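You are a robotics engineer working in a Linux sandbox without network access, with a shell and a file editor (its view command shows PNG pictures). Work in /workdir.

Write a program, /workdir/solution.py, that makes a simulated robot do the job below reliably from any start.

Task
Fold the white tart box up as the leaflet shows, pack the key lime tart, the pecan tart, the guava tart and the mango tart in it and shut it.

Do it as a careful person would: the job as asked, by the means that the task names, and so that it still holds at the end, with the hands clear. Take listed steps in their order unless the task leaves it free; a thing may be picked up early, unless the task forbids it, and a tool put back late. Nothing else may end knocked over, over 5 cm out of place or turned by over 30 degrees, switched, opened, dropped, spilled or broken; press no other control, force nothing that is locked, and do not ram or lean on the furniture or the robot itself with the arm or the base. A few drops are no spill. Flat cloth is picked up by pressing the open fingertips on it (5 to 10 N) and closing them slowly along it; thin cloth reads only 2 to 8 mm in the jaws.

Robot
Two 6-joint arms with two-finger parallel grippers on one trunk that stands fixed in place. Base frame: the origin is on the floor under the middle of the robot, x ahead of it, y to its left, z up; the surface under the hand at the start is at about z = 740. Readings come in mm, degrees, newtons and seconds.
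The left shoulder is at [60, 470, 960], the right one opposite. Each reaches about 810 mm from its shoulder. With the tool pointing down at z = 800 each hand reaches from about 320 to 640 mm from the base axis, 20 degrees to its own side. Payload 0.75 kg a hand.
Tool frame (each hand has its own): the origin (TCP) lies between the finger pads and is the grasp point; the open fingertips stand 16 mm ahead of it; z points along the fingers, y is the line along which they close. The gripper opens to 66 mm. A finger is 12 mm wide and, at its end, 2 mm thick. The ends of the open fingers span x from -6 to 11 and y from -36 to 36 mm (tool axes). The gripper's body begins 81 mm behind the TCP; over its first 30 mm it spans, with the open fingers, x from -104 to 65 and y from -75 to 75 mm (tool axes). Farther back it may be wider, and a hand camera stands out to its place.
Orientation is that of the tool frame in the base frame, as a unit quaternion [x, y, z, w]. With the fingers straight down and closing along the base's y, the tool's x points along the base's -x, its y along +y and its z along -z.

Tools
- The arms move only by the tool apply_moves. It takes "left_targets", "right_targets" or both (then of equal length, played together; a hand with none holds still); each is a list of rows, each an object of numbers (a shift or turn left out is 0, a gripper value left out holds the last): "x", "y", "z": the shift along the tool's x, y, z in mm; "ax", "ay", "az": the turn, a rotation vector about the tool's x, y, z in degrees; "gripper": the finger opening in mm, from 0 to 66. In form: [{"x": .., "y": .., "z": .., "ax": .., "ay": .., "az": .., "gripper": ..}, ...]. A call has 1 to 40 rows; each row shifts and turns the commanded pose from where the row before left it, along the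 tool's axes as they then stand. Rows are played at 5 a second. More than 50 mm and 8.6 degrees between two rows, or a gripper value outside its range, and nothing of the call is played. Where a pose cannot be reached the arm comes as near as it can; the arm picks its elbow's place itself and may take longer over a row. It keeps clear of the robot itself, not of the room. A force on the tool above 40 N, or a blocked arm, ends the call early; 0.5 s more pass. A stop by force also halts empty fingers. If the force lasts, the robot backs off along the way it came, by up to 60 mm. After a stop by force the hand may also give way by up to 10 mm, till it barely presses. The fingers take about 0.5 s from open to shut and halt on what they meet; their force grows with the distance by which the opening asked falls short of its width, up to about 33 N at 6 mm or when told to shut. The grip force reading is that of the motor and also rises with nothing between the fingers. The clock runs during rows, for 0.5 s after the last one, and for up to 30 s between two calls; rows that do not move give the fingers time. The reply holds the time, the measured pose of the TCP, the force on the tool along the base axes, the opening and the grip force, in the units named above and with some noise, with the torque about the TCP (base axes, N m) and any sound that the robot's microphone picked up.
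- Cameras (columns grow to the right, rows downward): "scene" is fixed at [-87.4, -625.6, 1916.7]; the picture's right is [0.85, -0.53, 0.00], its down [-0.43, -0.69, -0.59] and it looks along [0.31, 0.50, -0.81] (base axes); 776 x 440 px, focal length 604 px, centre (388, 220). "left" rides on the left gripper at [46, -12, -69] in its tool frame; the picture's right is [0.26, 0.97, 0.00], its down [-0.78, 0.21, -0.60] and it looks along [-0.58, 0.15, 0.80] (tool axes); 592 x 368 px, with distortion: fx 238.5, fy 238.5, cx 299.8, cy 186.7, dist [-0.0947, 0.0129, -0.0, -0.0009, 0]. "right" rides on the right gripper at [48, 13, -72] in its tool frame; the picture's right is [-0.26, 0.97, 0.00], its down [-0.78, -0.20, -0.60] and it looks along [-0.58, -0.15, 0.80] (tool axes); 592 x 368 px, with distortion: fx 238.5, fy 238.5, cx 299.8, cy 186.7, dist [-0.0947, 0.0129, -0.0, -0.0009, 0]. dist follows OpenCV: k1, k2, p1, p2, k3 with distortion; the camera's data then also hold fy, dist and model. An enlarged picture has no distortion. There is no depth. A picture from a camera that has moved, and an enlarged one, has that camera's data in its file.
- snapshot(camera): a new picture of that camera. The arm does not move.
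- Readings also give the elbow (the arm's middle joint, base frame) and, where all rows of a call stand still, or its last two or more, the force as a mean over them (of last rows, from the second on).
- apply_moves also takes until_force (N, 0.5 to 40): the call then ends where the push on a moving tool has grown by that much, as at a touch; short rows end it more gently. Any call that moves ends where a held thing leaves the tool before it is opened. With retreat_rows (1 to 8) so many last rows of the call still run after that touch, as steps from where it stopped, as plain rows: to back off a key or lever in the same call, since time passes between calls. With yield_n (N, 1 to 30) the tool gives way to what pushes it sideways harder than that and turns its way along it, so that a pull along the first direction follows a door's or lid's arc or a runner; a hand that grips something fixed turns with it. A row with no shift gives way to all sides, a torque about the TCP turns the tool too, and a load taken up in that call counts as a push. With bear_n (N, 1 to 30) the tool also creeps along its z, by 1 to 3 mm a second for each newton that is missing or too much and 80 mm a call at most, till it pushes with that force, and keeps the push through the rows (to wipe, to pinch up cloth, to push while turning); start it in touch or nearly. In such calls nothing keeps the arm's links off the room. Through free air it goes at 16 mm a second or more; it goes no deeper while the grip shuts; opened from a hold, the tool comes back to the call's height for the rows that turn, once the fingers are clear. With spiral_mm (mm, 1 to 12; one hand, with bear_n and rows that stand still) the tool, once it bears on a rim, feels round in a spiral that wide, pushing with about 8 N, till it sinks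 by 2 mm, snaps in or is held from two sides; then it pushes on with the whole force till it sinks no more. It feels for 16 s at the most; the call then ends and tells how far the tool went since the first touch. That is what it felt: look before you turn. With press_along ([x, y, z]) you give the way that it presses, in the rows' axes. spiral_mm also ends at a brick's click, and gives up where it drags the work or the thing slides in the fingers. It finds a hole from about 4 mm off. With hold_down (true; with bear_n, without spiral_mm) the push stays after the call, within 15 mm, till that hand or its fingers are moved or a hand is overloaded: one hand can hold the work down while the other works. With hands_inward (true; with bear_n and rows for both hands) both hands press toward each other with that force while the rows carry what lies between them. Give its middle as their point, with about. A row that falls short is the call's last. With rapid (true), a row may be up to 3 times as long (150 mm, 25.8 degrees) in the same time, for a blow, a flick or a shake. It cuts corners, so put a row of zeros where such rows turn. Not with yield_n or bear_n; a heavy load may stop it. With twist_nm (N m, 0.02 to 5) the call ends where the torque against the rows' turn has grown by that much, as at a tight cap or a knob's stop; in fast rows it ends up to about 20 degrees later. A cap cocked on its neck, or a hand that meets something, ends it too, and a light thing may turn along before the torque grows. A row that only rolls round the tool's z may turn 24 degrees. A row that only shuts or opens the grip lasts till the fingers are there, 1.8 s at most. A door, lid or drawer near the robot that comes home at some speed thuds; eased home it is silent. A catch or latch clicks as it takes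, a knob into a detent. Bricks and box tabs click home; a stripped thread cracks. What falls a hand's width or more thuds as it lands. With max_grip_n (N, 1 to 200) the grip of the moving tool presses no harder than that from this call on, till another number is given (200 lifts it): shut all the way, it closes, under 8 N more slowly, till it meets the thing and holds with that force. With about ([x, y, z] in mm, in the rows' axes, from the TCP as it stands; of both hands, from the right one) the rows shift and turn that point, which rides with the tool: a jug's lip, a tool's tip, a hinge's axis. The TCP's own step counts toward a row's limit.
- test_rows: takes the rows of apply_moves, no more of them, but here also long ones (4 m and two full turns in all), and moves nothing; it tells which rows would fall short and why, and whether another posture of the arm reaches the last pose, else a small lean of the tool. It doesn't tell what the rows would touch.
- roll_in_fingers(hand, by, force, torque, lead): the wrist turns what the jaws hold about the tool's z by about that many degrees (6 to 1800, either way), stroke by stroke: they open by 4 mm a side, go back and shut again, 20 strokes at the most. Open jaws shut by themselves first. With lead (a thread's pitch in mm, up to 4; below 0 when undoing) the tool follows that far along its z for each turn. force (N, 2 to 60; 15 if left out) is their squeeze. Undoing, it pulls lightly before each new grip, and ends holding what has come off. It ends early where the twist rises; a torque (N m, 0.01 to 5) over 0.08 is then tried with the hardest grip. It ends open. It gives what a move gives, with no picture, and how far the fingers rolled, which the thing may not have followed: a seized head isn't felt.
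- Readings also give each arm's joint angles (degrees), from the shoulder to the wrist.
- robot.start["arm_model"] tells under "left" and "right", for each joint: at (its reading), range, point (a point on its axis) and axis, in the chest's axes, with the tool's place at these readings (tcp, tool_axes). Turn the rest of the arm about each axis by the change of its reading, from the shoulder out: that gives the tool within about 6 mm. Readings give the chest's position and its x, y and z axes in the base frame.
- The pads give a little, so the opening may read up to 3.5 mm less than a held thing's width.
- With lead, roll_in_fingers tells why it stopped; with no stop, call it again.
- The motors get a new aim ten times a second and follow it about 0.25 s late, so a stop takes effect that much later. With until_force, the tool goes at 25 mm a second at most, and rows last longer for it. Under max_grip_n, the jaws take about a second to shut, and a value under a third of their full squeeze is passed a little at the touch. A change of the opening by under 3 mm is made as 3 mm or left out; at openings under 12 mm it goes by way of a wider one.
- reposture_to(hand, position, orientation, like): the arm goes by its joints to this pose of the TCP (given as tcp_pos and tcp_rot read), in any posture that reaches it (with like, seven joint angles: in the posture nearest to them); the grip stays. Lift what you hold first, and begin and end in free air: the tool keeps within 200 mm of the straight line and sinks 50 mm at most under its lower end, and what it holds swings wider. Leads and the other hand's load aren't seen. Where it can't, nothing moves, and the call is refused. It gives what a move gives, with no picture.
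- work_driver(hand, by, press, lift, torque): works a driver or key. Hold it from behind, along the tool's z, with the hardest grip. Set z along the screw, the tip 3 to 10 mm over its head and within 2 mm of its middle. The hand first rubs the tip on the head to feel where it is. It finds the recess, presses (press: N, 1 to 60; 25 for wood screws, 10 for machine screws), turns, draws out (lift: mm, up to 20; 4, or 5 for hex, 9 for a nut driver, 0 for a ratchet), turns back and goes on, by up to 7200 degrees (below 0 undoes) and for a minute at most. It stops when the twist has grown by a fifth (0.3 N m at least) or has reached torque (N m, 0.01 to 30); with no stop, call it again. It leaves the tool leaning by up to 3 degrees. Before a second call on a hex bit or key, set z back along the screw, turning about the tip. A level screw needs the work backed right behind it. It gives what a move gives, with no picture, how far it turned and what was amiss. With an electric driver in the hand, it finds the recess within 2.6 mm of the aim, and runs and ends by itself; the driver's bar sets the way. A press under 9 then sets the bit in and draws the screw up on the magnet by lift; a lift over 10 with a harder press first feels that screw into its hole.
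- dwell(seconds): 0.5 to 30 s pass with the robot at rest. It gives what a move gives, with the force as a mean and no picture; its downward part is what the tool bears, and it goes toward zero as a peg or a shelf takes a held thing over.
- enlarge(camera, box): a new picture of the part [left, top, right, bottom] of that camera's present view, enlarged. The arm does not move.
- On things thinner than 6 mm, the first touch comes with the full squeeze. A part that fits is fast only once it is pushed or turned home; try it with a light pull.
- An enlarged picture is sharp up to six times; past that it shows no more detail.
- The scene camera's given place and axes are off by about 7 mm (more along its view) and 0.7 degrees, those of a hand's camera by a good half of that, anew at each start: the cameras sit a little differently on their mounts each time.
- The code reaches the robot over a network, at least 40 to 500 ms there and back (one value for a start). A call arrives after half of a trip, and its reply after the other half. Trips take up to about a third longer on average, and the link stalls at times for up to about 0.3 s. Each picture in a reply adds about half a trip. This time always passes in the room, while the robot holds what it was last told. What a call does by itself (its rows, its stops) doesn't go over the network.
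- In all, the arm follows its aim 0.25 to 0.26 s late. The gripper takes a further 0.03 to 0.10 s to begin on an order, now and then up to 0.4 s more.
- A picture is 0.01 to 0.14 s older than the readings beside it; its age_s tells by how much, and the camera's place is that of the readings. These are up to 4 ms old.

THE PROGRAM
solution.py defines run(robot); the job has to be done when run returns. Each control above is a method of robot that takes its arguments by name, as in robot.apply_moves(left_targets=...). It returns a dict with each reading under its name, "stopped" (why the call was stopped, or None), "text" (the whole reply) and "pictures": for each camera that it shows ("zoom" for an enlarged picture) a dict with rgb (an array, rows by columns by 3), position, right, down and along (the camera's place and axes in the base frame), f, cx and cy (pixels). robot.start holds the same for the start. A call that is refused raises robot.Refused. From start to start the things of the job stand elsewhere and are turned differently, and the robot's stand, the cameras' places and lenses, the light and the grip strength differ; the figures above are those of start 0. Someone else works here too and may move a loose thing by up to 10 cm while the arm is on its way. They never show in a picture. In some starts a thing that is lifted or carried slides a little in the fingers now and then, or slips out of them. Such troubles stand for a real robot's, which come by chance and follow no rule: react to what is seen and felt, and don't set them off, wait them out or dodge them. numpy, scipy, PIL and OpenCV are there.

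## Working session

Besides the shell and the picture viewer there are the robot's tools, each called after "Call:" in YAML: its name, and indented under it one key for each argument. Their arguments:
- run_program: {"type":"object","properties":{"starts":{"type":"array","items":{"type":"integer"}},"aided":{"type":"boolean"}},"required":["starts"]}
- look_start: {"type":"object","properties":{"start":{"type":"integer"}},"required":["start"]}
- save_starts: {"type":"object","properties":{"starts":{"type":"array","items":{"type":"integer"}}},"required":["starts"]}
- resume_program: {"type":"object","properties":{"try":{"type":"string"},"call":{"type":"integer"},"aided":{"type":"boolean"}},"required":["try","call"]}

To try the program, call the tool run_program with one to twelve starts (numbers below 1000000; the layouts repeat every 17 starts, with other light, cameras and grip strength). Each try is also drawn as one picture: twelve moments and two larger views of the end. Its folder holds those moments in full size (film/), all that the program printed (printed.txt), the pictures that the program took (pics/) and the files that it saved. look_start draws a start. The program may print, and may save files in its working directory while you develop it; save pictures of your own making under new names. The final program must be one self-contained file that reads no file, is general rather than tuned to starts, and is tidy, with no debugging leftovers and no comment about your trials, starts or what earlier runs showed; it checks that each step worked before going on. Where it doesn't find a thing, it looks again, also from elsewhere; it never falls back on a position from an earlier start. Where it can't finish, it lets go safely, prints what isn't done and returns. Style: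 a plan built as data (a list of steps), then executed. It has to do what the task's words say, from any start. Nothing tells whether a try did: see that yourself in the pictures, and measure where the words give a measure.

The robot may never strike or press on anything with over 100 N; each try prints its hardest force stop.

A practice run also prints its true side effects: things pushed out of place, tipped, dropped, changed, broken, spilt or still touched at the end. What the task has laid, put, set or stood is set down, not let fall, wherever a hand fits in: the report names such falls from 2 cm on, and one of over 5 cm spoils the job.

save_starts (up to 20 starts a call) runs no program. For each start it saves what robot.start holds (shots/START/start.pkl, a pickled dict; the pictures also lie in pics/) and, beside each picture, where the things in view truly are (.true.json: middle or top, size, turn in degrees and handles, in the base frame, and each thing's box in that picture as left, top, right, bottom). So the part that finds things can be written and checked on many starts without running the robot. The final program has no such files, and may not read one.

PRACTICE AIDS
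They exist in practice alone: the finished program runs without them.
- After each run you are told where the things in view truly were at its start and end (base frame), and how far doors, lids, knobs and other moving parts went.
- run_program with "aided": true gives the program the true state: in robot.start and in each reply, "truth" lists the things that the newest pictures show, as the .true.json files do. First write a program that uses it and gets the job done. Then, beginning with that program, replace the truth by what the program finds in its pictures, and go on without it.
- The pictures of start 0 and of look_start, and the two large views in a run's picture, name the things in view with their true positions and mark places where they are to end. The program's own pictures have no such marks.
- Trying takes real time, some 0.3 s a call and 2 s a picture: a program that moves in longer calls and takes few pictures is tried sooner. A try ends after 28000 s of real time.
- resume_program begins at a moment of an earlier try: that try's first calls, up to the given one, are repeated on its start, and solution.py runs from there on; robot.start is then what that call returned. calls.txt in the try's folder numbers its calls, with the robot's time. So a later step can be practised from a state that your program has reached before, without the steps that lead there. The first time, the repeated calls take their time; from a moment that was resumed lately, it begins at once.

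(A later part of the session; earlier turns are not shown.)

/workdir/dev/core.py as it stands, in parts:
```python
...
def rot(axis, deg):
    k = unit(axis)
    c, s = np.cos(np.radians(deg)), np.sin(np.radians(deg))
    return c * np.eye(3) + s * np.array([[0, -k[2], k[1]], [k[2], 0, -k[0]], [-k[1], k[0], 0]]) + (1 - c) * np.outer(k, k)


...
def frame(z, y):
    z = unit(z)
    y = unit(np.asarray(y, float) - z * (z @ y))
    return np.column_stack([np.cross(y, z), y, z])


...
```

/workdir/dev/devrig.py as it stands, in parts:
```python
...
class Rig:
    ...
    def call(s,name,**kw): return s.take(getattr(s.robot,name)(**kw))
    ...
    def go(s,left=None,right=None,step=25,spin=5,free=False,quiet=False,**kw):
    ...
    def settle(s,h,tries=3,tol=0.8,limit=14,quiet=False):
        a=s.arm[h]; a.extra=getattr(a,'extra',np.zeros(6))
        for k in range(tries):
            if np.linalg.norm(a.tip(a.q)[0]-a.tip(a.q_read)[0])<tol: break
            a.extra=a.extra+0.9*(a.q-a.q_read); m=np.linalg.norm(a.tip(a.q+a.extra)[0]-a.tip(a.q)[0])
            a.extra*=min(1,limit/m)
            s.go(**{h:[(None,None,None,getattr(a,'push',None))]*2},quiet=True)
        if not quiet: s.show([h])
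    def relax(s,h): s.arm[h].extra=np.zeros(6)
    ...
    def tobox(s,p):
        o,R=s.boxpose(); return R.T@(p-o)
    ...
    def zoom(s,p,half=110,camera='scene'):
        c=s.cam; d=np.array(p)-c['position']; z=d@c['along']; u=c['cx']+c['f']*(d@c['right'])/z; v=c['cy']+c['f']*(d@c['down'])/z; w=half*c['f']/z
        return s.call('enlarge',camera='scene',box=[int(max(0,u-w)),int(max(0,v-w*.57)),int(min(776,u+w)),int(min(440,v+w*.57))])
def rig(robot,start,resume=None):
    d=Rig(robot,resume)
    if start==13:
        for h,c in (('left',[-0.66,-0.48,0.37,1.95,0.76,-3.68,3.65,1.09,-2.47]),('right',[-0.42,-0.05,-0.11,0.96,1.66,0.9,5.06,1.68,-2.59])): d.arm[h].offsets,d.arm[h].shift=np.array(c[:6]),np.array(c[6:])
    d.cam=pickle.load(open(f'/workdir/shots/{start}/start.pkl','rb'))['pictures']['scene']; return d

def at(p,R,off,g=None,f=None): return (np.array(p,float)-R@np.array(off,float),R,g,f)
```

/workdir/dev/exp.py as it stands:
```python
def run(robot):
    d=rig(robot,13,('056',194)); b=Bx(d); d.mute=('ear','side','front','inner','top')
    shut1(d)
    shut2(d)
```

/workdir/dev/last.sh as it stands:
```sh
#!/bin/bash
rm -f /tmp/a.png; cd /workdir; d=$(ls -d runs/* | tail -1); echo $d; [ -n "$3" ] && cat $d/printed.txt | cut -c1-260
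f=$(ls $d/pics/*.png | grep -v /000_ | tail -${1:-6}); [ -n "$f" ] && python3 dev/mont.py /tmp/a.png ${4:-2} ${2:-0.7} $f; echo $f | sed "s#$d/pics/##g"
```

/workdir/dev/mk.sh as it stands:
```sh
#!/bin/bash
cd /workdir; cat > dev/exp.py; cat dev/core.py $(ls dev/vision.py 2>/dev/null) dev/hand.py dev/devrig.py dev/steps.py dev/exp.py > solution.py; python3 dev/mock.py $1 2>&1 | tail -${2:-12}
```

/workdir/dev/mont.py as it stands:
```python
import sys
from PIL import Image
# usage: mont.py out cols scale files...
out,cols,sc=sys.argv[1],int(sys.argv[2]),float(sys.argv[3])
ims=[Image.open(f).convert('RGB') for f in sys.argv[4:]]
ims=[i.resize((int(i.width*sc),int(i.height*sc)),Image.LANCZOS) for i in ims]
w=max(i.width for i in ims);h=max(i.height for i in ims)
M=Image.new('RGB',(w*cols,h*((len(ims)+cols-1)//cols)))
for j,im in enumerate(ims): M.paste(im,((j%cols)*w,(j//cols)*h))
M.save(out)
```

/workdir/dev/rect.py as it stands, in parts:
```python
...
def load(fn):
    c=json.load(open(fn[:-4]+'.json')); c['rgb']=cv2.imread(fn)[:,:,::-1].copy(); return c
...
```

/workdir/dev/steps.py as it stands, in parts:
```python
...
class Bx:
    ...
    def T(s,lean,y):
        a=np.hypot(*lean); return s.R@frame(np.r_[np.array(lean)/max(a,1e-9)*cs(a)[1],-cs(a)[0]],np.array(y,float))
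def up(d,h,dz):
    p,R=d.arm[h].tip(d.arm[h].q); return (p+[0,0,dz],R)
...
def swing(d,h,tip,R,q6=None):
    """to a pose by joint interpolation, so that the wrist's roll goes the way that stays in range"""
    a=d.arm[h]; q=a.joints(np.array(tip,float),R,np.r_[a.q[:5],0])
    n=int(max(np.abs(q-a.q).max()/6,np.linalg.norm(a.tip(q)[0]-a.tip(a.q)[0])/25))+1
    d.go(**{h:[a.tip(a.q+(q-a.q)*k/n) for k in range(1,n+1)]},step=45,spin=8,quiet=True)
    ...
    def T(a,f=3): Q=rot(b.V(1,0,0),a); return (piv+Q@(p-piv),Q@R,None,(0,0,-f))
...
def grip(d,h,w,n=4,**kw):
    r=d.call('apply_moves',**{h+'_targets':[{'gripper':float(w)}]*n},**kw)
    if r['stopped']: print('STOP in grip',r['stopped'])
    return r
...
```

```bash
cd /workdir; dev/mk.sh <<'E'
def run(robot):
    d=rig(robot,13,('056',189)); d.mute=('side','ear','wall','wing','flap','lid')
    d.go(right=[up(d,'right',130)],free=True)
    R=frame(-Z,Y)
    swing(d,'right',(470,-218,900),R)
    d.go(right=[((470,-218,880),R,66)],free=True)
    d.call('snapshot',camera='right')
    d.zoom((490,-218,750),130)
    d.go(right=[((400,-250,790),frame((0.5,0.3,-1),Y),66)],free=True)
    d.call('snapshot',camera='right')
    d.call('enlarge',camera='right',box=[200,20,440,170])
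    for k,t in d.T.items():
        if 'tart' in k or 'tin' in k: print(t)
E
```

```text
mock ok 9 s
```

Call:
resume_program:
  try: "056_start13"
  call: 189
  aided: true

```text
start 13: the program ran to its end; ended at 514 s after 8 calls; force stops 0; side effects: none; picture: runs/058_start13/film.png
truly, at the start (base frame, mm): white tart box middle [410.0, 72.0, 741.0], turned -7.0 degrees; key lime tart middle [544.0, -239.0, 754.0], turned 113.0 degrees; white tart box inside top [410.0, 74.0, 743.0], turned -7.0 degrees; pecan tart middle [511.0, -164.0, 754.0], turned 138.0 degrees; guava tart middle [469.0, -272.0, 754.0], turned 163.0 degrees; mango tart middle [436.0, -196.0, 754.0], turned -172.0 degrees; small baking tin middle [490.0, -218.0, 744.0], turned 113.0 degrees; white tart box left side middle [292.0, 87.0, 741.0], turned to 0.0 degrees (shut 90.0, open 0.0); white tart box left front ear middle [279.0, -20.0, 741.0], turned to -0.0 degrees (shut 90.0, open 0.0); white tart box left back ear middle [306.0, 194.0, 741.0], turned to 0.0 degrees (shut 90.0, open 0.0); white tart box inner wall middle [389.0, -94.0, 741.0], turned to -0.0 degrees (shut 90.0, open 0.0); white tart box front wall middle [396.0, -35.0, 741.0], turned to -0.0 degrees (shut 90.0, open 0.0); white tart box wall top middle [392.0, -65.0, 741.0], turned to -0.0 degrees (shut 90.0, open 0.0); white tart box back wall middle [423.0, 180.0, 741.0], turned to -0.0 degrees (shut 90.0, open 0.0); white tart box left lid wing middle [330.0, 299.0, 741.0], turned to 0.0 degrees (shut 90.0, open 0.0); white tart box right front ear middle [513.0, -49.0, 741.0], turned to -0.0 degrees (shut 90.0, open 0.0)
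truly, at the end (base frame, mm): white tart box middle [338.0, 34.0, 741.0], turned 5.0 degrees; key lime tart middle [544.0, -239.0, 754.0], turned 113.0 degrees; white tart box inside top [338.0, 36.0, 743.0], turned 5.0 degrees; pecan tart middle [511.0, -164.0, 754.0], turned 138.0 degrees; guava tart middle [469.0, -272.0, 754.0], turned 163.0 degrees; mango tart middle [436.0, -196.0, 754.0], turned -172.0 degrees; white tart box lid flap middle [319.0, 257.0, 908.0], turned to 54.2 degrees (shut 90.0, open 0.0); small baking tin middle [490.0, -218.0, 744.0], turned 113.0 degrees; white tart box lid middle [323.0, 209.0, 831.0], turned to 7.2 degrees (shut 90.0, open 0.0); white tart box right lid wing middle [410.0, 204.0, 847.0], turned to 93.6 degrees (shut 90.0, open 0.0); white tart box left lid wing middle [239.0, 189.0, 847.0], turned to 93.4 degrees (shut 90.0, open 0.0); white tart box front wall middle [345.0, -48.0, 768.0], turned to 89.5 degrees (shut 90.0, open 0.0); white tart box wall top middle [345.0, -44.0, 795.0], turned to 89.6 degrees (shut 90.0, open 0.0); white tart box inner wall middle [344.0, -40.0, 768.0], turned to 89.7 degrees (shut 90.0, open 0.0); white tart box back wall middle [329.0, 136.0, 758.0], turned to 39.2 degrees (shut 90.0, open 0.0); white tart box right back ear middle [393.0, 118.0, 768.0], turned to 88.9 degrees (shut 90.0, open 0.0)
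truly, parts that move: white tart box left side turns from 90 (shut) to 0 (open) degrees: 0 at the start, 0 to 90 on the way, 90 at the end; white tart box left front ear turns from 90 (shut) to 0 (open) degrees: -0 at the start, -0 to -0 on the way, -0 at the end; white tart box left back ear turns from 90 (shut) to 0 (open) degrees: 0 at the start, 0 to 88.9 on the way, 88.9 at the end; white tart box inner wall turns from 90 (shut) to 0 (open) degrees: -0 at the start, -0 to 89.7 on the way, 89.7 at the end; white tart box front wall turns from 90 (shut) to 0 (open) degrees: -0 at the start, -0 to 89.5 on the way, 89.5 at the end; white tart box wall top turns from 90 (shut) to 0 (open) degrees: -0 at the start, -0 to 89.6 on the way, 89.6 at the end; white tart box back wall turns from 90 (shut) to 0 (open) degrees: -0 at the start, -0 to 42.5 on the way, 39.2 at the end; white tart box left lid wing turns from 90 (shut) to 0 (open) degrees: 0 at the start, 0 to 93.4 on the way, 93.4 at the end
#190 t=504.8 R [  4.1  12.5 135.9] e=[ 0.5 -1.3 -0.2] F=[-0.9 -0.5 -4.5] w=65.9 | box 338,34,0 5 t0 al=39 
#192 t=509.4 R [ 109.9 -261.5  143.1] e=[0.3 3.1 3.1] F=[1.8 1.2 2.8] w=65.9 | box 338,34,0 5 t0 al=40 
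#195 t=512.9 R [  31.5 -285.8   47.9] e=[-5.7  4.  -2.1] F=[1.5 1.5 2.4] w=65.9 | box 338,34,0 5 t0 al=40 
{'name': 'white tart box', 'centre': [338.0, 34.0, 741.0], 'size': [183.0, 163.0, 3.0], 'yaw': 5.0, 'tilt': 0, 'foot_top_z': [740.0, 743.0], 'n': 197}
{'name': 'key lime tart', 'centre': [544.0, -239.0, 754.0], 'size': [51.0, 50.0, 20.0], 'yaw': 113.0, 'tilt': 0, 'foot_top_z': [744.0, 764.0], 'n': 197}
{'name': 'pecan tart', 'centre': [511.0, -164.0, 754.0], 'size': [51.0, 50.0, 20.0], 'yaw': 138.0, 'tilt': 0, 'foot_top_z': [744.0, 764.0], 'n': 197}
{'name': 'guava tart', 'centre': [469.0, -272.0, 754.0], 'size': [51.0, 50.0, 20.0], 'yaw': 163.0, 'tilt': 0, 'foot_top_z': [744.0, 764.0], 'n': 197}
{'name': 'mango tart', 'centre': [436.0, -196.0, 754.0], 'size': [51.0, 50.0, 20.0], 'yaw': -172.0, 'tilt': 0, 'foot_top_z': [744.0, 764.0], 'n': 197}
{'name': 'small baking tin', 'centre': [490.0, -218.0, 744.0], 'size': [170.0, 170.0, 8.0], 'yaw': 113.0, 'tilt': 0, 'foot_top_z': [740.0, 748.0], 'n': 197}
```

```bash
cd /workdir; dev/last.sh 4 1.0 "" 2
```

```text
runs/058_start13
251_right.png 252_zoom.png 254_right.png 255_zoom.png
```

View /tmp/a.png

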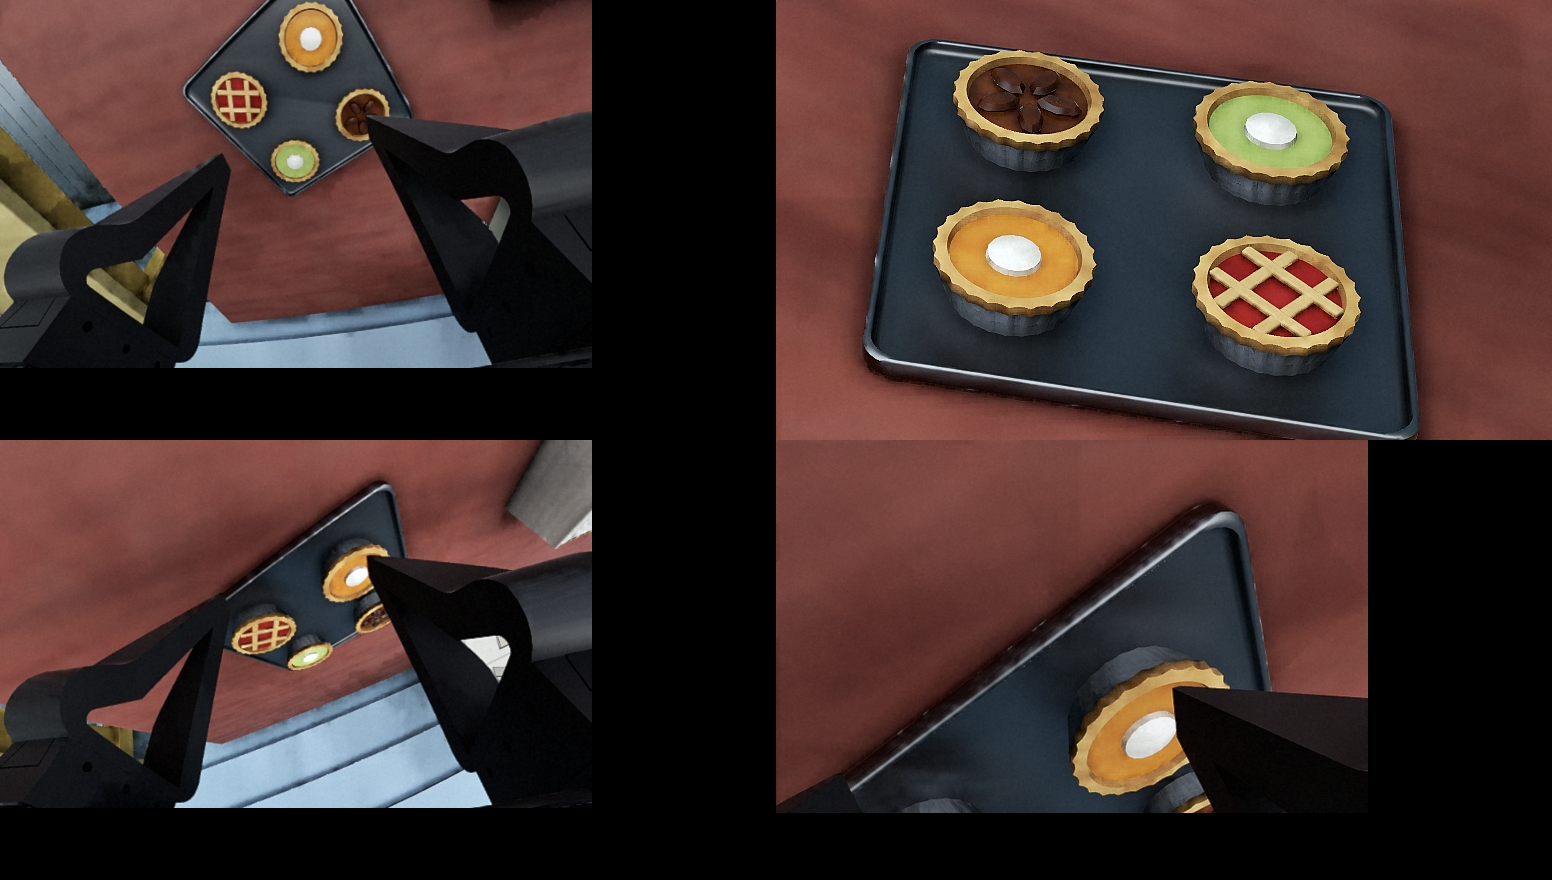

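```bash
cd /workdir; cat >> dev/steps.py <<'E'
def pack(d,name,x,y,force=3.5,lean=14,az=0):
    b=Bx(d); t=np.array(d.T[name]['centre'],float); t[2]=744
    R=b.T((0,lean),(-1,0,0)); Q=rot(Z,az)@R
    P=lambda p,z,R,g=None:at(np.array(p)+[0,0,z],R,(2,0,-10),g)
    swing(d,'right',*P(t,100,Q)[:2]); d.go(right=[P(t,90,Q,66)],free=True,quiet=True); d.call('snapshot',camera='right')
    d.go(right=[P(t,42,Q)],free=True,quiet=True); d.settle('right',quiet=True)
    d.go(right=[P(t,17,Q)],step=10); d.settle('right')
    r=grip(d,'right',0,1,max_grip_n=force); print([l for l in r['text'].split('\n') if l.startswith(('right_w','right_grip'))])
    r=grip(d,'right',0,4); print([l for l in r['text'].split('\n') if l.startswith(('right_w','right_grip'))],d.T[name])
    g=b.P(x,y,3)
    d.go(right=[P(t,50,Q),P(b.P(x,-130,3),55,R),P(b.P(x,-130,3),85,R),P(g,85,R),P(g,45,R)],free=True); d.call('snapshot',camera='right'); d.settle('right'); print(d.T[name])
    d.go(right=[P(g,17,R)],step=8); print(d.T[name])
    grip(d,'right',58,4); d.go(right=[P(g,17,R),(P(g,17,R)[0]-80*R[:,2],R)],step=15); d.relax('right'); d.call('snapshot',camera='right')
    print(name,d.tobox(np.array(d.T[name]['centre'])),d.T[name]['tilt'])
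E
dev/mk.sh <<'E'
def run(robot):
    d=rig(robot,13,('058',192)); d.mute=('side','ear','wall','wing','flap','lid')
    for n,x,y in (('mango tart',34,30),('pecan tart',-34,30),('guava tart',34,-30),('key lime tart',-34,-30)): pack(d,n,x,y)
    d.go(right=[up(d,'right',80)]); d.zoom(Bx(d).P(0,0,20),170)
E
```

```text
mock ok 82 s
```

Call:
resume_program:
  try: "058_start13"
  call: 192
  aided: true

```text
start 13: the program ran to its end; ended at 651 s after 83 calls; force stops 0; side effects: none; picture: runs/059_start13/film.png
truly, at the start (base frame, mm): white tart box middle [410.0, 72.0, 741.0], turned -7.0 degrees; key lime tart middle [544.0, -239.0, 754.0], turned 113.0 degrees; white tart box inside top [410.0, 74.0, 743.0], turned -7.0 degrees; pecan tart middle [511.0, -164.0, 754.0], turned 138.0 degrees; guava tart middle [469.0, -272.0, 754.0], turned 163.0 degrees; mango tart middle [436.0, -196.0, 754.0], turned -172.0 degrees; small baking tin middle [490.0, -218.0, 744.0], turned 113.0 degrees; white tart box left side middle [292.0, 87.0, 741.0], turned to 0.0 degrees (shut 90.0, open 0.0); white tart box left front ear middle [279.0, -20.0, 741.0], turned to -0.0 degrees (shut 90.0, open 0.0); white tart box left back ear middle [306.0, 194.0, 741.0], turned to 0.0 degrees (shut 90.0, open 0.0); white tart box inner wall middle [389.0, -94.0, 741.0], turned to -0.0 degrees (shut 90.0, open 0.0); white tart box front wall middle [396.0, -35.0, 741.0], turned to -0.0 degrees (shut 90.0, open 0.0); white tart box wall top middle [392.0, -65.0, 741.0], turned to -0.0 degrees (shut 90.0, open 0.0); white tart box back wall middle [423.0, 180.0, 741.0], turned to -0.0 degrees (shut 90.0, open 0.0); white tart box left lid wing middle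 [330.0, 299.0, 741.0], turned to 0.0 degrees (shut 90.0, open 0.0); white tart box right front ear middle [513.0, -49.0, 741.0], turned to -0.0 degrees (shut 90.0, open 0.0)
truly, at the end (base frame, mm): white tart box middle [338.0, 34.0, 741.0], turned 5.0 degrees; key lime tart middle [307.0, 5.0, 753.0], turned 114.0 degrees; white tart box inside top [338.0, 36.0, 743.0], turned 5.0 degrees; pecan tart middle [302.0, 63.0, 753.0], turned 139.0 degrees; guava tart middle [373.0, 12.0, 753.0], turned 164.0 degrees; mango tart middle [367.0, 68.0, 753.0], turned -171.0 degrees; white tart box lid flap middle [319.0, 257.0, 908.0], turned to 54.2 degrees (shut 90.0, open 0.0); white tart box wall top middle [345.0, -44.0, 795.0], turned to 89.5 degrees (shut 90.0, open 0.0); white tart box left front ear middle [283.0, -49.0, 768.0], turned to 89.6 degrees (shut 90.0, open 0.0); white tart box front wall middle [345.0, -48.0, 768.0], turned to 89.5 degrees (shut 90.0, open 0.0); white tart box left side middle [247.0, 26.0, 768.0], turned to 90.0 degrees (shut 90.0, open 0.0); white tart box lid middle [323.0, 209.0, 831.0], turned to 7.2 degrees (shut 90.0, open 0.0); white tart box right lid wing middle [410.0, 204.0, 847.0], turned to 93.6 degrees (shut 90.0, open 0.0); white tart box left lid wing middle [239.0, 189.0, 847.0], turned to 93.4 degrees (shut 90.0, open 0.0); white tart box left back ear middle [269.0, 107.0, 768.0], turned to 88.9 degrees (shut 90.0, open 0.0); white tart box right side middle [429.0, 42.0, 768.0], turned to 90.0 degrees (shut 90.0, open 0.0)
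truly, parts that move: white tart box left side turns from 90 (shut) to 0 (open) degrees: 0 at the start, 0 to 90 on the way, 90 at the end; white tart box left front ear turns from 90 (shut) to 0 (open) degrees: -0 at the start, -0 to 89.6 on the way, 89.6 at the end; white tart box left back ear turns from 90 (shut) to 0 (open) degrees: 0 at the start, 0 to 88.9 on the way, 88.9 at the end; white tart box inner wall turns from 90 (shut) to 0 (open) degrees: -0 at the start, -0 to 89.7 on the way, 89.7 at the end; white tart box front wall turns from 90 (shut) to 0 (open) degrees: -0 at the start, -0 to 89.5 on the way, 89.5 at the end; white tart box wall top turns from 90 (shut) to 0 (open) degrees: -0 at the start, -0 to 89.6 on the way, 89.5 at the end; white tart box back wall turns from 90 (shut) to 0 (open) degrees: -0 at the start, -0 to 39.5 on the way, 39.2 at the end; white tart box left lid wing turns from 90 (shut) to 0 (open) degrees: 0 at the start, 0 to 93.4 on the way, 93.4 at the end
] F=[-1.7 -1.1  2.5] w=65.9 | box 338,34,0 5 t0 al=40 
#240 t=591.2 R [ 103.1 -313.9   11.2] e=[-0.5 -0.1 -0.5] F=[1.9 1.  2.7] w=65.9 | box 338,34,0 5 t0 al=40 
['right_width: 44.2', 'right_gripper_force: 0.0']
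['right_width: 42.7', 'right_gripper_force: 5.1'] {'name': 'guava tart', 'centre': [466.0, -272.0, 754.0], 'size': [51.0, 50.0, 20.0], 'yaw': 164.0, 'tilt': 0, 'foot_top_z': [744.0, 764.0], 'n': 242}
#243 t=601.0 R [ 34.  -27.3  37.2] e=[ 0.1 -1.6 -1.6] F=[ 0.6 -0.5  2. ] w=42.7 | box 338,34,0 5 t0 al=39 
#247 t=605.3 R [ 31.6 -24.4  35.4] e=[-2.5  1.  -3.4] F=[ 3.2  4.2 -0.6] w=42.7 | box 338,34,0 5 t0 al=39 
{'name': 'guava tart', 'centre': [371.0, 11.0, 779.0], 'size': [51.0, 50.0, 20.0], 'yaw': 164.0, 'tilt': 0, 'foot_top_z': [769.0, 789.0], 'n': 247}
#248 t=607.1 R [ 33.5 -24.2  17. ] e=[-0.6  1.4  6.2] F=[1.8 2.3 2.5] w=42.7 | box 338,34,0 5 t0 al=39 
{'name': 'guava tart', 'centre': [373.0, 11.0, 761.0], 'size': [51.0, 50.0, 20.0], 'yaw': 164.0, 'tilt': 1, 'foot_top_z': [751.0, 772.0], 'n': 248}
#250 t=611.4 R [ 35.1 -45.2  93.2] e=[ 1.1 -0.2  4.8] F=[ 5.5  9.2 -1.7] w=57.7 | box 338,34,0 5 t0 al=39 
guava tart [ 33.  -26.7  13. ] 0
#259 t=624.3 R [ 185.2 -286.2   20. ] e=[3.5 1.3 8.2] F=[1.  0.9 1.2] w=65.7 | box 338,34,0 5 t0 al=39 
#262 t=628.3 R [ 181.  -287.3   10.1] e=[-0.6 -0.2 -1.6] F=[2.7 0.6 2.1] w=65.7 | box 338,34,0 5 t0 al=39 
['right_width: 45.1', 'right_gripper_force: 10.6']
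['right_width: 42.8', 'right_gripper_force: 5.0'] {'name': 'key lime tart', 'centre': [541.0, -240.0, 754.0], 'size': [51.0, 50.0, 20.0], 'yaw': 114.0, 'tilt': 0, 'foot_top_z': [744.0, 764.0], 'n': 264}
#265 t=637.9 R [-34.1 -26.   36.8] e=[-0.  -0.4 -2. ] F=[-1.7 -2.5  1.6] w=42.8 | box 338,34,0 5 t0 al=39 
#269 t=642.4 R [-37.3 -29.   30.8] e=[-3.  -3.6 -8. ] F=[ 4.4  8.5 -4. ] w=42.8 | box 338,34,0 5 t0 al=39 
{'name': 'key lime tart', 'centre': [303.0, -1.0, 776.0], 'size': [51.0, 50.0, 20.0], 'yaw': 114.0, 'tilt': 1, 'foot_top_z': [766.0, 786.0], 'n': 269}
#270 t=644.1 R [-32.6 -23.   23.6] e=[ 1.1  2.7 12.8] F=[0.5 1.2 2.2] w=42.8 | box 338,34,0 5 t0 al=39 
{'name': 'key lime tart', 'centre': [307.0, 5.0, 769.0], 'size': [51.0, 50.0, 20.0], 'yaw': 114.0, 'tilt': 2, 'foot_top_z': [758.0, 780.0], 'n': 270}
#272 t=648.2 R [-32.7 -44.3 101.8] e=[ 1.2  0.8 13.4] F=[ 3.6  8.1 -2.3] w=58.0 | box 338,34,0 5 t0 al=39 
key lime tart [-33.4 -27.9  13. ] 0
#274 t=650.6 R [-32.8 -47.5 167.9] e=[ 1.4 -2.3 -0.5] F=[-0.2 -0.5 -4.5] w=58.0 | box 338,34,0 5 t0 al=39
```

```bash
cd /workdir; cat runs/059_start13/printed.txt | cut -c1-200 | head -30; dev/last.sh 7 0.8 "" 3
```

```text
#200 t=522.8 R [  80.4 -233.2   15.5] e=[2.5 2.  3.7] F=[-0.9 -1.8  2.3] w=65.9 | box 338,34,0 5 t0 al=39 
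#203 t=526.8 R [  77.9 -233.9   11.7] e=[ 0.   1.1 -0.1] F=[-0.1  0.6  1.6] w=65.9 | box 338,34,0 5 t0 al=39 
['right_width: 46.5', 'right_gripper_force: 6.4']
['right_width: 44.0', 'right_gripper_force: 4.0'] {'name': 'mango tart', 'centre': [434.0, -197.0, 754.0], 'size': [51.0, 50.0, 20.0], 'yaw': -171.0, 'tilt': 0, 'foot_top_z': [744.0, 764.0], 'n': 205}
#206 t=535.9 R [34.3 34.9 38.7] e=[ 0.2  0.5 -0. ] F=[2.5 3.9 1.6] w=44.0 | box 338,34,0 5 t0 al=39 
#207 t=None R [34.3 34.9 38.7] e=[ 0.2  0.5 -0. ] F=[2.5 3.9 1.6] w=44.0 | box 338,34,0 5 t0 al=39 
{'name': 'mango tart', 'centre': [368.0, 68.0, 781.0], 'size': [51.0, 50.0, 20.0], 'yaw': -171.0, 'tilt': 1, 'foot_top_z': [771.0, 791.0], 'n': 207}
#208 t=538.3 R [32.8 35.1 11.1] e=[-1.2  0.7  0.3] F=[-0.6 -0.3  2.9] w=44.0 | box 338,34,0 5 t0 al=39 
{'name': 'mango tart', 'centre': [367.0, 68.0, 755.0], 'size': [51.0, 50.0, 20.0], 'yaw': -171.0, 'tilt': 1, 'foot_top_z': [744.0, 765.0], 'n': 208}
#210 t=542.6 R [35.4 14.2 87.8] e=[ 1.5 -0.7 -0.6] F=[ 7.1 12.  -2.2] w=58.0 | box 338,34,0 5 t0 al=39 
mango tart [31.8 29.7 13. ] 0
#216 t=551.3 R [ 153.4 -210.6    7.7] e=[-1.8 -1.1 -4.1] F=[-4.  -2.   2.7] w=65.9 | box 338,34,0 5 t0 al=39 
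#219 t=555.2 R [ 153.4 -210.8    7.1] e=[-1.7 -1.3 -4.6] F=[ 2.2  0.2 -1.6] w=65.9 | box 338,34,0 5 t0 al=39 
['right_width: 46.8', 'right_gripper_force: 6.8']
['right_width: 43.4', 'right_gripper_force: 2.7'] {'name': 'pecan tart', 'centre': [508.0, -164.0, 754.0], 'size': [51.0, 50.0, 20.0], 'yaw': 139.0, 'tilt': 0, 'foot_top_z': [744.0, 764.0], 'n': 221}
#222 t=564.5 R [-32.9  36.   49.5] e=[ 0.9  1.7 10.7] F=[1.9 2.1 1.6] w=43.4 | box 338,34,0 5 t0 al=39 
#226 t=568.9 R [-34.3  31.4  32.2] e=[-0.1 -3.  -6.5] F=[-4.6 -8.3  0.2] w=43.4 | box 338,34,0 5 t0 al=39 
{'name': 'pecan tart', 'centre': [301.0, 60.0, 779.0], 'size': [51.0, 50.0, 20.0], 'yaw': 139.0, 'tilt': 1, 'foot_top_z': [769.0, 790.0], 'n': 226}
#227 t=570.7 R [-32.6  34.   12.7] e=[ 1.5 -0.2  1.9] F=[-0.8 -3.5  2.2] w=43.4 | box 338,34,0 5 t0 al=39 
{'name': 'pecan tart', 'centre': [302.0, 63.0, 760.0], 'size': [51.0, 50.0, 20.0], 'yaw': 139.0, 'tilt': 1, 'foot_top_z': [749.0, 770.0], 'n': 227}
#229 t=575.0 R [-30.6  14.2  91.7] e=[ 3.5 -0.5  3.3] F=[ 2.4  5.2 -2.7] w=58.4 | box 338,34,0 5 t0 al=39 
pecan tart [-33.3  30.3  13. ] 0
#238 t=588.6 R [ 108.2 -312.4   21.5] e=[4.4 1.9 9.7] F=[-1.7 -1.1  2.5] w=65.9 | box 338,34,0 5 t0 al=40 
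#240 t=591.2 R [ 103.1 -313.9   11.2] e=[-0.5 -0.1 -0.5] F=[1.9 1.  2.7] w=65.9 | box 338,34,0 5 t0 al=40 
['right_width: 44.2', 'right_gripper_force: 0.0']
['right_width: 42.7', 'right_gripper_force: 5.1'] {'name': 'guava tart', 'centre': [466.0, -272.0, 754.0], 'size': [51.0, 50.0, 20.0], 'yaw': 164.0, 'tilt': 0, 'foot_top_z': [744.0, 764.0], 'n': 242}
#243 t=601.0 R [ 34.  -27.3  37.2] e=[ 0.1 -1.6 -1.6] F=[ 0.6 -0.5  2. ] w=42.7 | box 338,34,0 5 t0 al=39 
#247 t=605.3 R [ 31.6 -24.4  35.4] e=[-2.5  1.  -3.4] F=[ 3.2  4.2 -0.6] w=42.7 | box 338,34,0 5 t0 al=39 
{'name': 'guava tart', 'centre': [371.0, 11.0, 779.0], 'size': [51.0, 50.0, 20.0], 'yaw': 164.0, 'tilt': 0, 'foot_top_z': [769.0, 789.0], 'n': 247}
#248 t=607.1 R [ 33.5 -24.2  17. ] e=[-0.6  1.4  6.2] F=[1.8 2.3 2.5] w=42.7 | box 338,34,0 5 t0 al=39 
runs/059_start13
293_right.png 305_right.png 312_right.png 315_right.png 328_right.png 335_right.png 337_zoom.png
```

View /tmp/a.png

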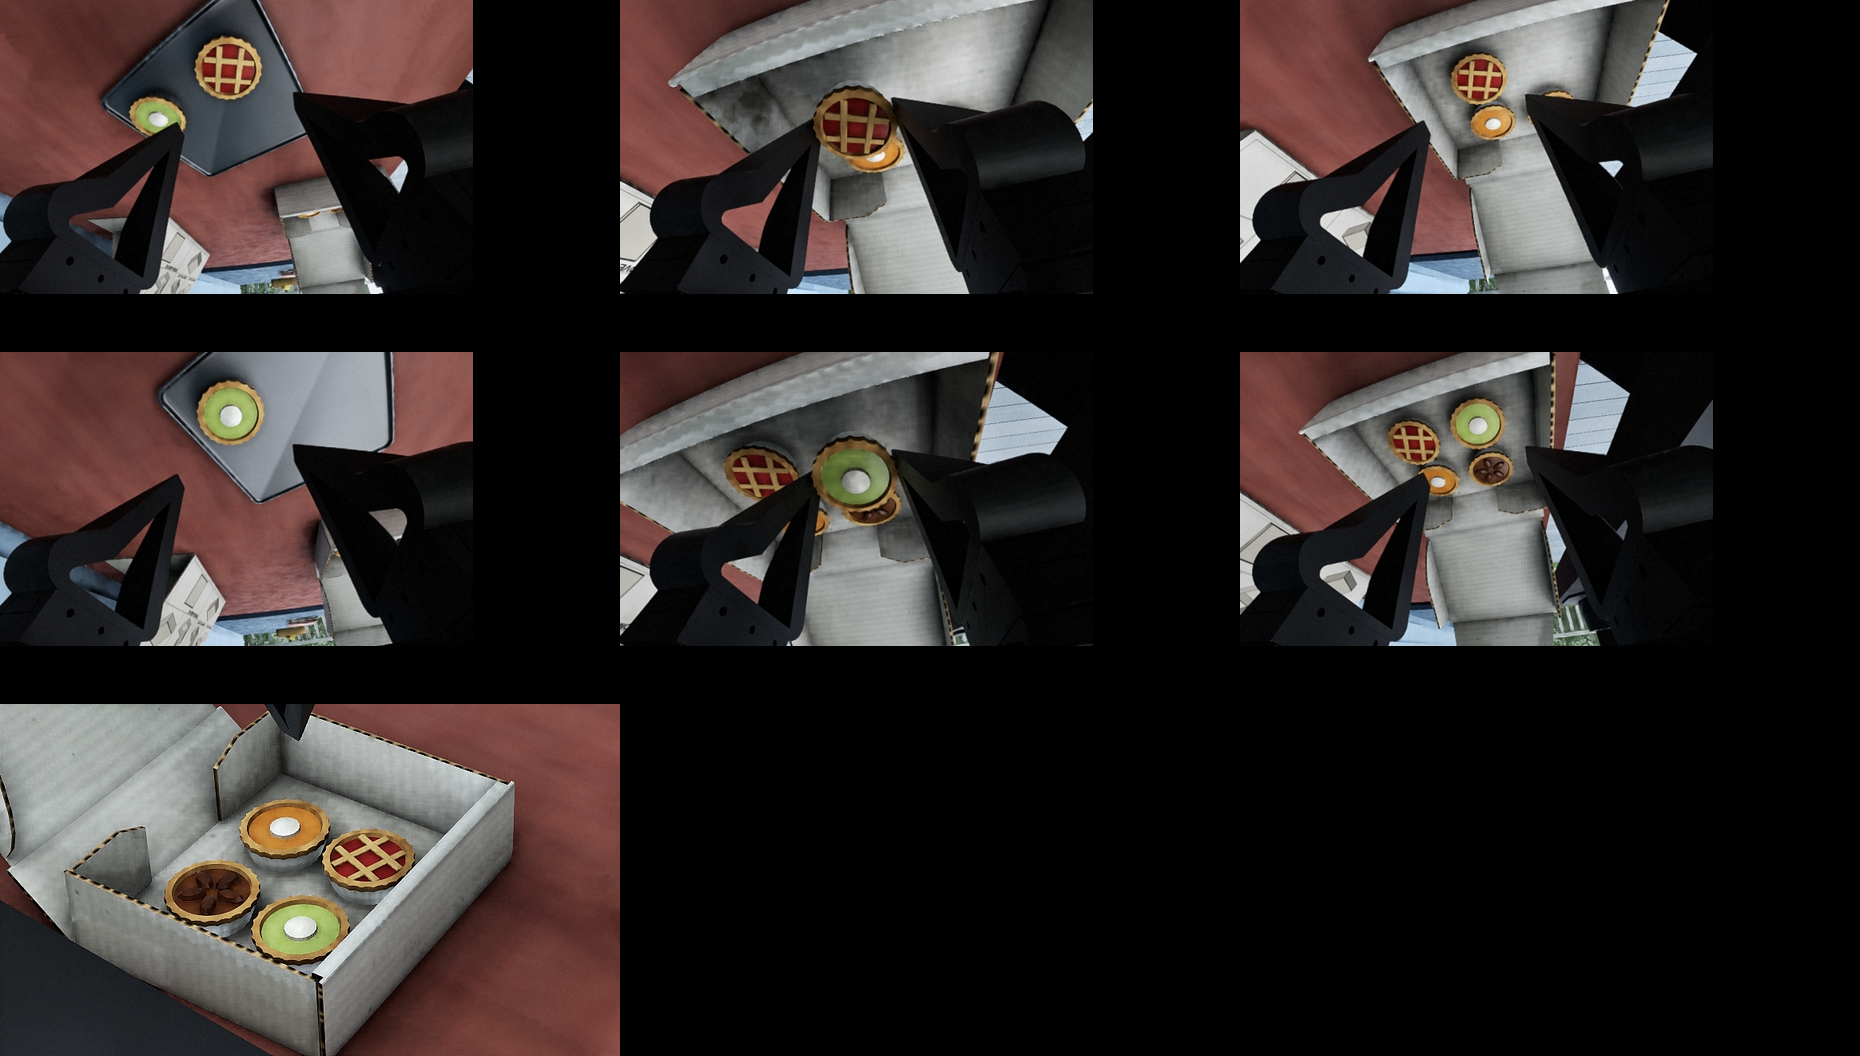

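```bash
cd /workdir; ls -l --time-style=full-iso runs | awk '{print $7,$9}' | cut -c1-8,19- | head -24 | tr '\n' ' '; echo; ls -l --time-style=full-iso runs/059_start13 runs/059_start13/pics | awk '{print $7,$9}' | cut -c1-8,19- | sed -n '1,12p;$p'; cat dev/cal.py; head -5 runs/059_start13/calls.txt | cut -c1-200; tail -3 runs/059_start13/calls.txt | cut -c1-200
```

```text
  10:44:56 002_start13 10:46:58 003_start13 10:48:36 004_start13 10:52:18 005_start13 10:52:26 005_start6 10:57:47 006_start13 10:59:12 007_start13 11:00:22 008_start13 11:02:32 009_start13 11:05:26 010_start13 11:05:23 010_start6 11:12:02 011_start13 11:25:33 012_start13 11:27:50 013_start13 11:30:14 014_start13 11:32:52 015_start13 11:35:50 016_start13 11:37:13 017_start13 11:38:48 018_start13 11:40:46 019_start13 11:43:44 020_start13 11:45:43 021_start13 11:48:52 022_start13 
 
 
00:00:00 calls.txt
15:37:57 film
00:00:00 film.png
15:37:40 pics
15:37:39 printed.txt
15:34:55 solution.py
15:37:40 states.pkl
 
 
 
00:00:00 337_zoom.png
import sys,pickle,glob
exec(open('/workdir/dev/core.py').read()+open('/workdir/dev/vision.py').read())
np.set_printoptions(precision=2,suppress=True,linewidth=190)
NAMES={'front wall':(0,-83.2),'wall top':(0,-136.2),'inner wall':(0,-143.1),'right side':(91.4,-1.7),'left side':(-91.4,-1.7),'back wall':(0,79.8),'lid':(0,132.9),'lid flap':(0,286),'right front ear':(118.8,-80),'left front ear':(-118.8,-80),'right back ear':(118.8,76.4),'left back ear':(-118.8,76.4),'right lid wing':(86.8,209.4),'left lid wing':(-86.8,209.4)}
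def truepose(T):
    A=np.array([NAMES[k] for k in NAMES if k in T]); Bp=np.array([T[k]['pivot'][:2] for k in NAMES if k in T])
    a,b=A-A.mean(0),Bp-Bp.mean(0); yaw=np.degrees(np.arctan2((a[:,0]*b[:,1]-a[:,1]*b[:,0]).sum(),(a*b).sum())); R=rot(Z,yaw)
    return np.r_[Bp.mean(0)-R[:2,:2]@A.mean(0),740],R
def edges(v,P,N,reach):
    uv=v.project(P); t=v.project(P+np.cross(Z,N))-uv; n=np.c_[t[:,1],-t[:,0]]; n/=np.linalg.norm(n,axis=1)[:,None]+1e-9
    n*=np.sign(((v.project(P+N)-uv)*n).sum(1))[:,None]
    s=np.arange(-reach-4,reach+4.01,0.5); L=uv[:,None]+n[:,None]*s[None,:,None]; C=v.sample(L); G=C[...,1]
    white=np.percentile(v.rgb[...,1],90)
    k=np.arange(8,len(s)-8); inn=G[:,k-5]; out=C[:,k+7]
    ok=(inn>0.65*white)&(out[...,0]>1.35*out[...,1])&(out[...,0]>0.2*white)&v.inside(L[:,k],3)
    g=(G[:,k-1]-G[:,k+1])*ok*(1-0.3*np.abs(s[k])/reach); j=g.argmax(1); good=g.max(1)>0.08*white
    i=np.arange(len(P)); kk=k[j]; off=np.arange(-4,5); w=np.maximum(G[i[:,None],kk[:,None]+off-1]-G[i[:,None],kk[:,None]+off+1],0)**2
    d=s[kk]+0.5*(w*off).sum(1)/(w.sum(1)+1e-9)
    return good,uv+n*d[:,None],n
def fitcam(v,o,Rb,pivot):
    P=(RIM_POINT[RIM_OPEN]+[0,0,3])@Rb.T+o; N=RIM_NORMAL[RIM_OPEN]@Rb.T; p0,R0=v.p.copy(),v.R.copy(); x=np.zeros(6)
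    def put(x): D=turn(x[3:]); v.p=pivot+x[:3]+D@(p0-pivot); v.R=D@R0
    for reach in (30,20,12,6,3,3):
        put(x); good,uv,n=edges(v,P,N,reach)
        def res(x): put(x); return np.r_[((v.project(P[good])-uv[good])*n[good]).sum(1),x[:3]/8*reach/6,x[3:]/5*reach/6]
        r=least_squares(res,x,loss='cauchy',f_scale=reach/6); x=r.x
    put(x); J=r.jac; return x,good.sum(),np.std(r.fun[:-6]),np.sqrt(np.diag(np.linalg.inv(J.T@J)))*0.3
if __name__=='__main__':
  out=[]
  for f in sorted(glob.glob(f'runs/{sys.argv[1]}_*/log.pkl')):
    log=pickle.load(open(f,'rb')); o,Rb=truepose(log[-1][3]); print(f,o,rotvec(Rb))
    for i,(h,a,pic,T) in enumerate(log):
        v=View(pic); R=a['R_read']; p=a['p_read']; x,n,rms,sd=fitcam(v,o,Rb,p)
        out.append((f,h,a,x,n,rms,sd,pic['position'],View(pic).R))
        if i%3==0: print(h[0],n,round(rms,2),'dp',x[:3],'dR',x[3:],'tool dp',R.T@x[:3],'dR',R.T@x[3:],'sd',sd[:3].max().round(2),'q',a['q_read'].round())
  pickle.dump(out,open('/tmp/cal.pkl','wb'))
1 3.9 s apply_moves
2 5.6 s apply_moves
3 8.3 s apply_moves
4 9.9 s apply_moves
5 10.4 s snapshot
273 648.6 s snapshot
274 650.6 s apply_moves
275 650.9 s enlarge
```

```bash
cd /workdir; python3 - <<'E'
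import cv2,pickle,numpy as np
ims=[]
for s in range(17):
    p=pickle.load(open(f'shots/{s}/start.pkl','rb'))['pictures']['scene']; im=np.ascontiguousarray(p['rgb'][:,:,::-1]); im=cv2.resize(im,(485,275),interpolation=cv2.INTER_AREA)
    cv2.putText(im,str(s),(5,20),0,0.7,(0,255,255),2); ims.append(im); print(s,np.round(p['position']),round(p['f']),p['rgb'].shape,end=' | ')
ims+=[ims[0]*0]*3
cv2.imwrite('/tmp/a.png',np.vstack([np.hstack(ims[i:i+4]) for i in range(0,20,4)]))
E
ls runs/059_start13/pics | tail -5
```

```text
0 [ -87. -626. 1917.] 604 (440, 776, 3) | 1 [  38.  744. 1391.] 528 (440, 776, 3) | 2 [ 146.  831. 1421.] 466 (440, 776, 3) | 3 [ 206.  743. 1437.] 492 (440, 776, 3) | 4 [-294.  818. 1722.] 604 (440, 776, 3) | 5 [-461. -853. 1888.] 604 (440, 776, 3) | 6 [-222.  497. 1367.] 604 (440, 776, 3) | 7 [ 118.  792. 1551.] 516 (440, 776, 3) | 8 [ 238.  702. 1381.] 434 (440, 776, 3) | 9 [-386. -888. 2087.] 604 (440, 776, 3) | 10 [  47. -776. 1842.] 604 (440, 776, 3) | 11 [ 287.  934. 1267.] 488 (440, 776, 3) | 12 [ 110.  822. 1399.] 468 (440, 776, 3) | 13 [-179. -438. 1338.] 604 (440, 776, 3) | 14 [ -70. 1364. 1988.] 604 (440, 776, 3) | 15 [-492. 1241. 1822.] 604 (440, 776, 3) | 16 [ 158.  942. 1526.] 401 (440, 776, 3) | 328_right.png
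335_right.json
335_right.png
337_zoom.json
337_zoom.png
```

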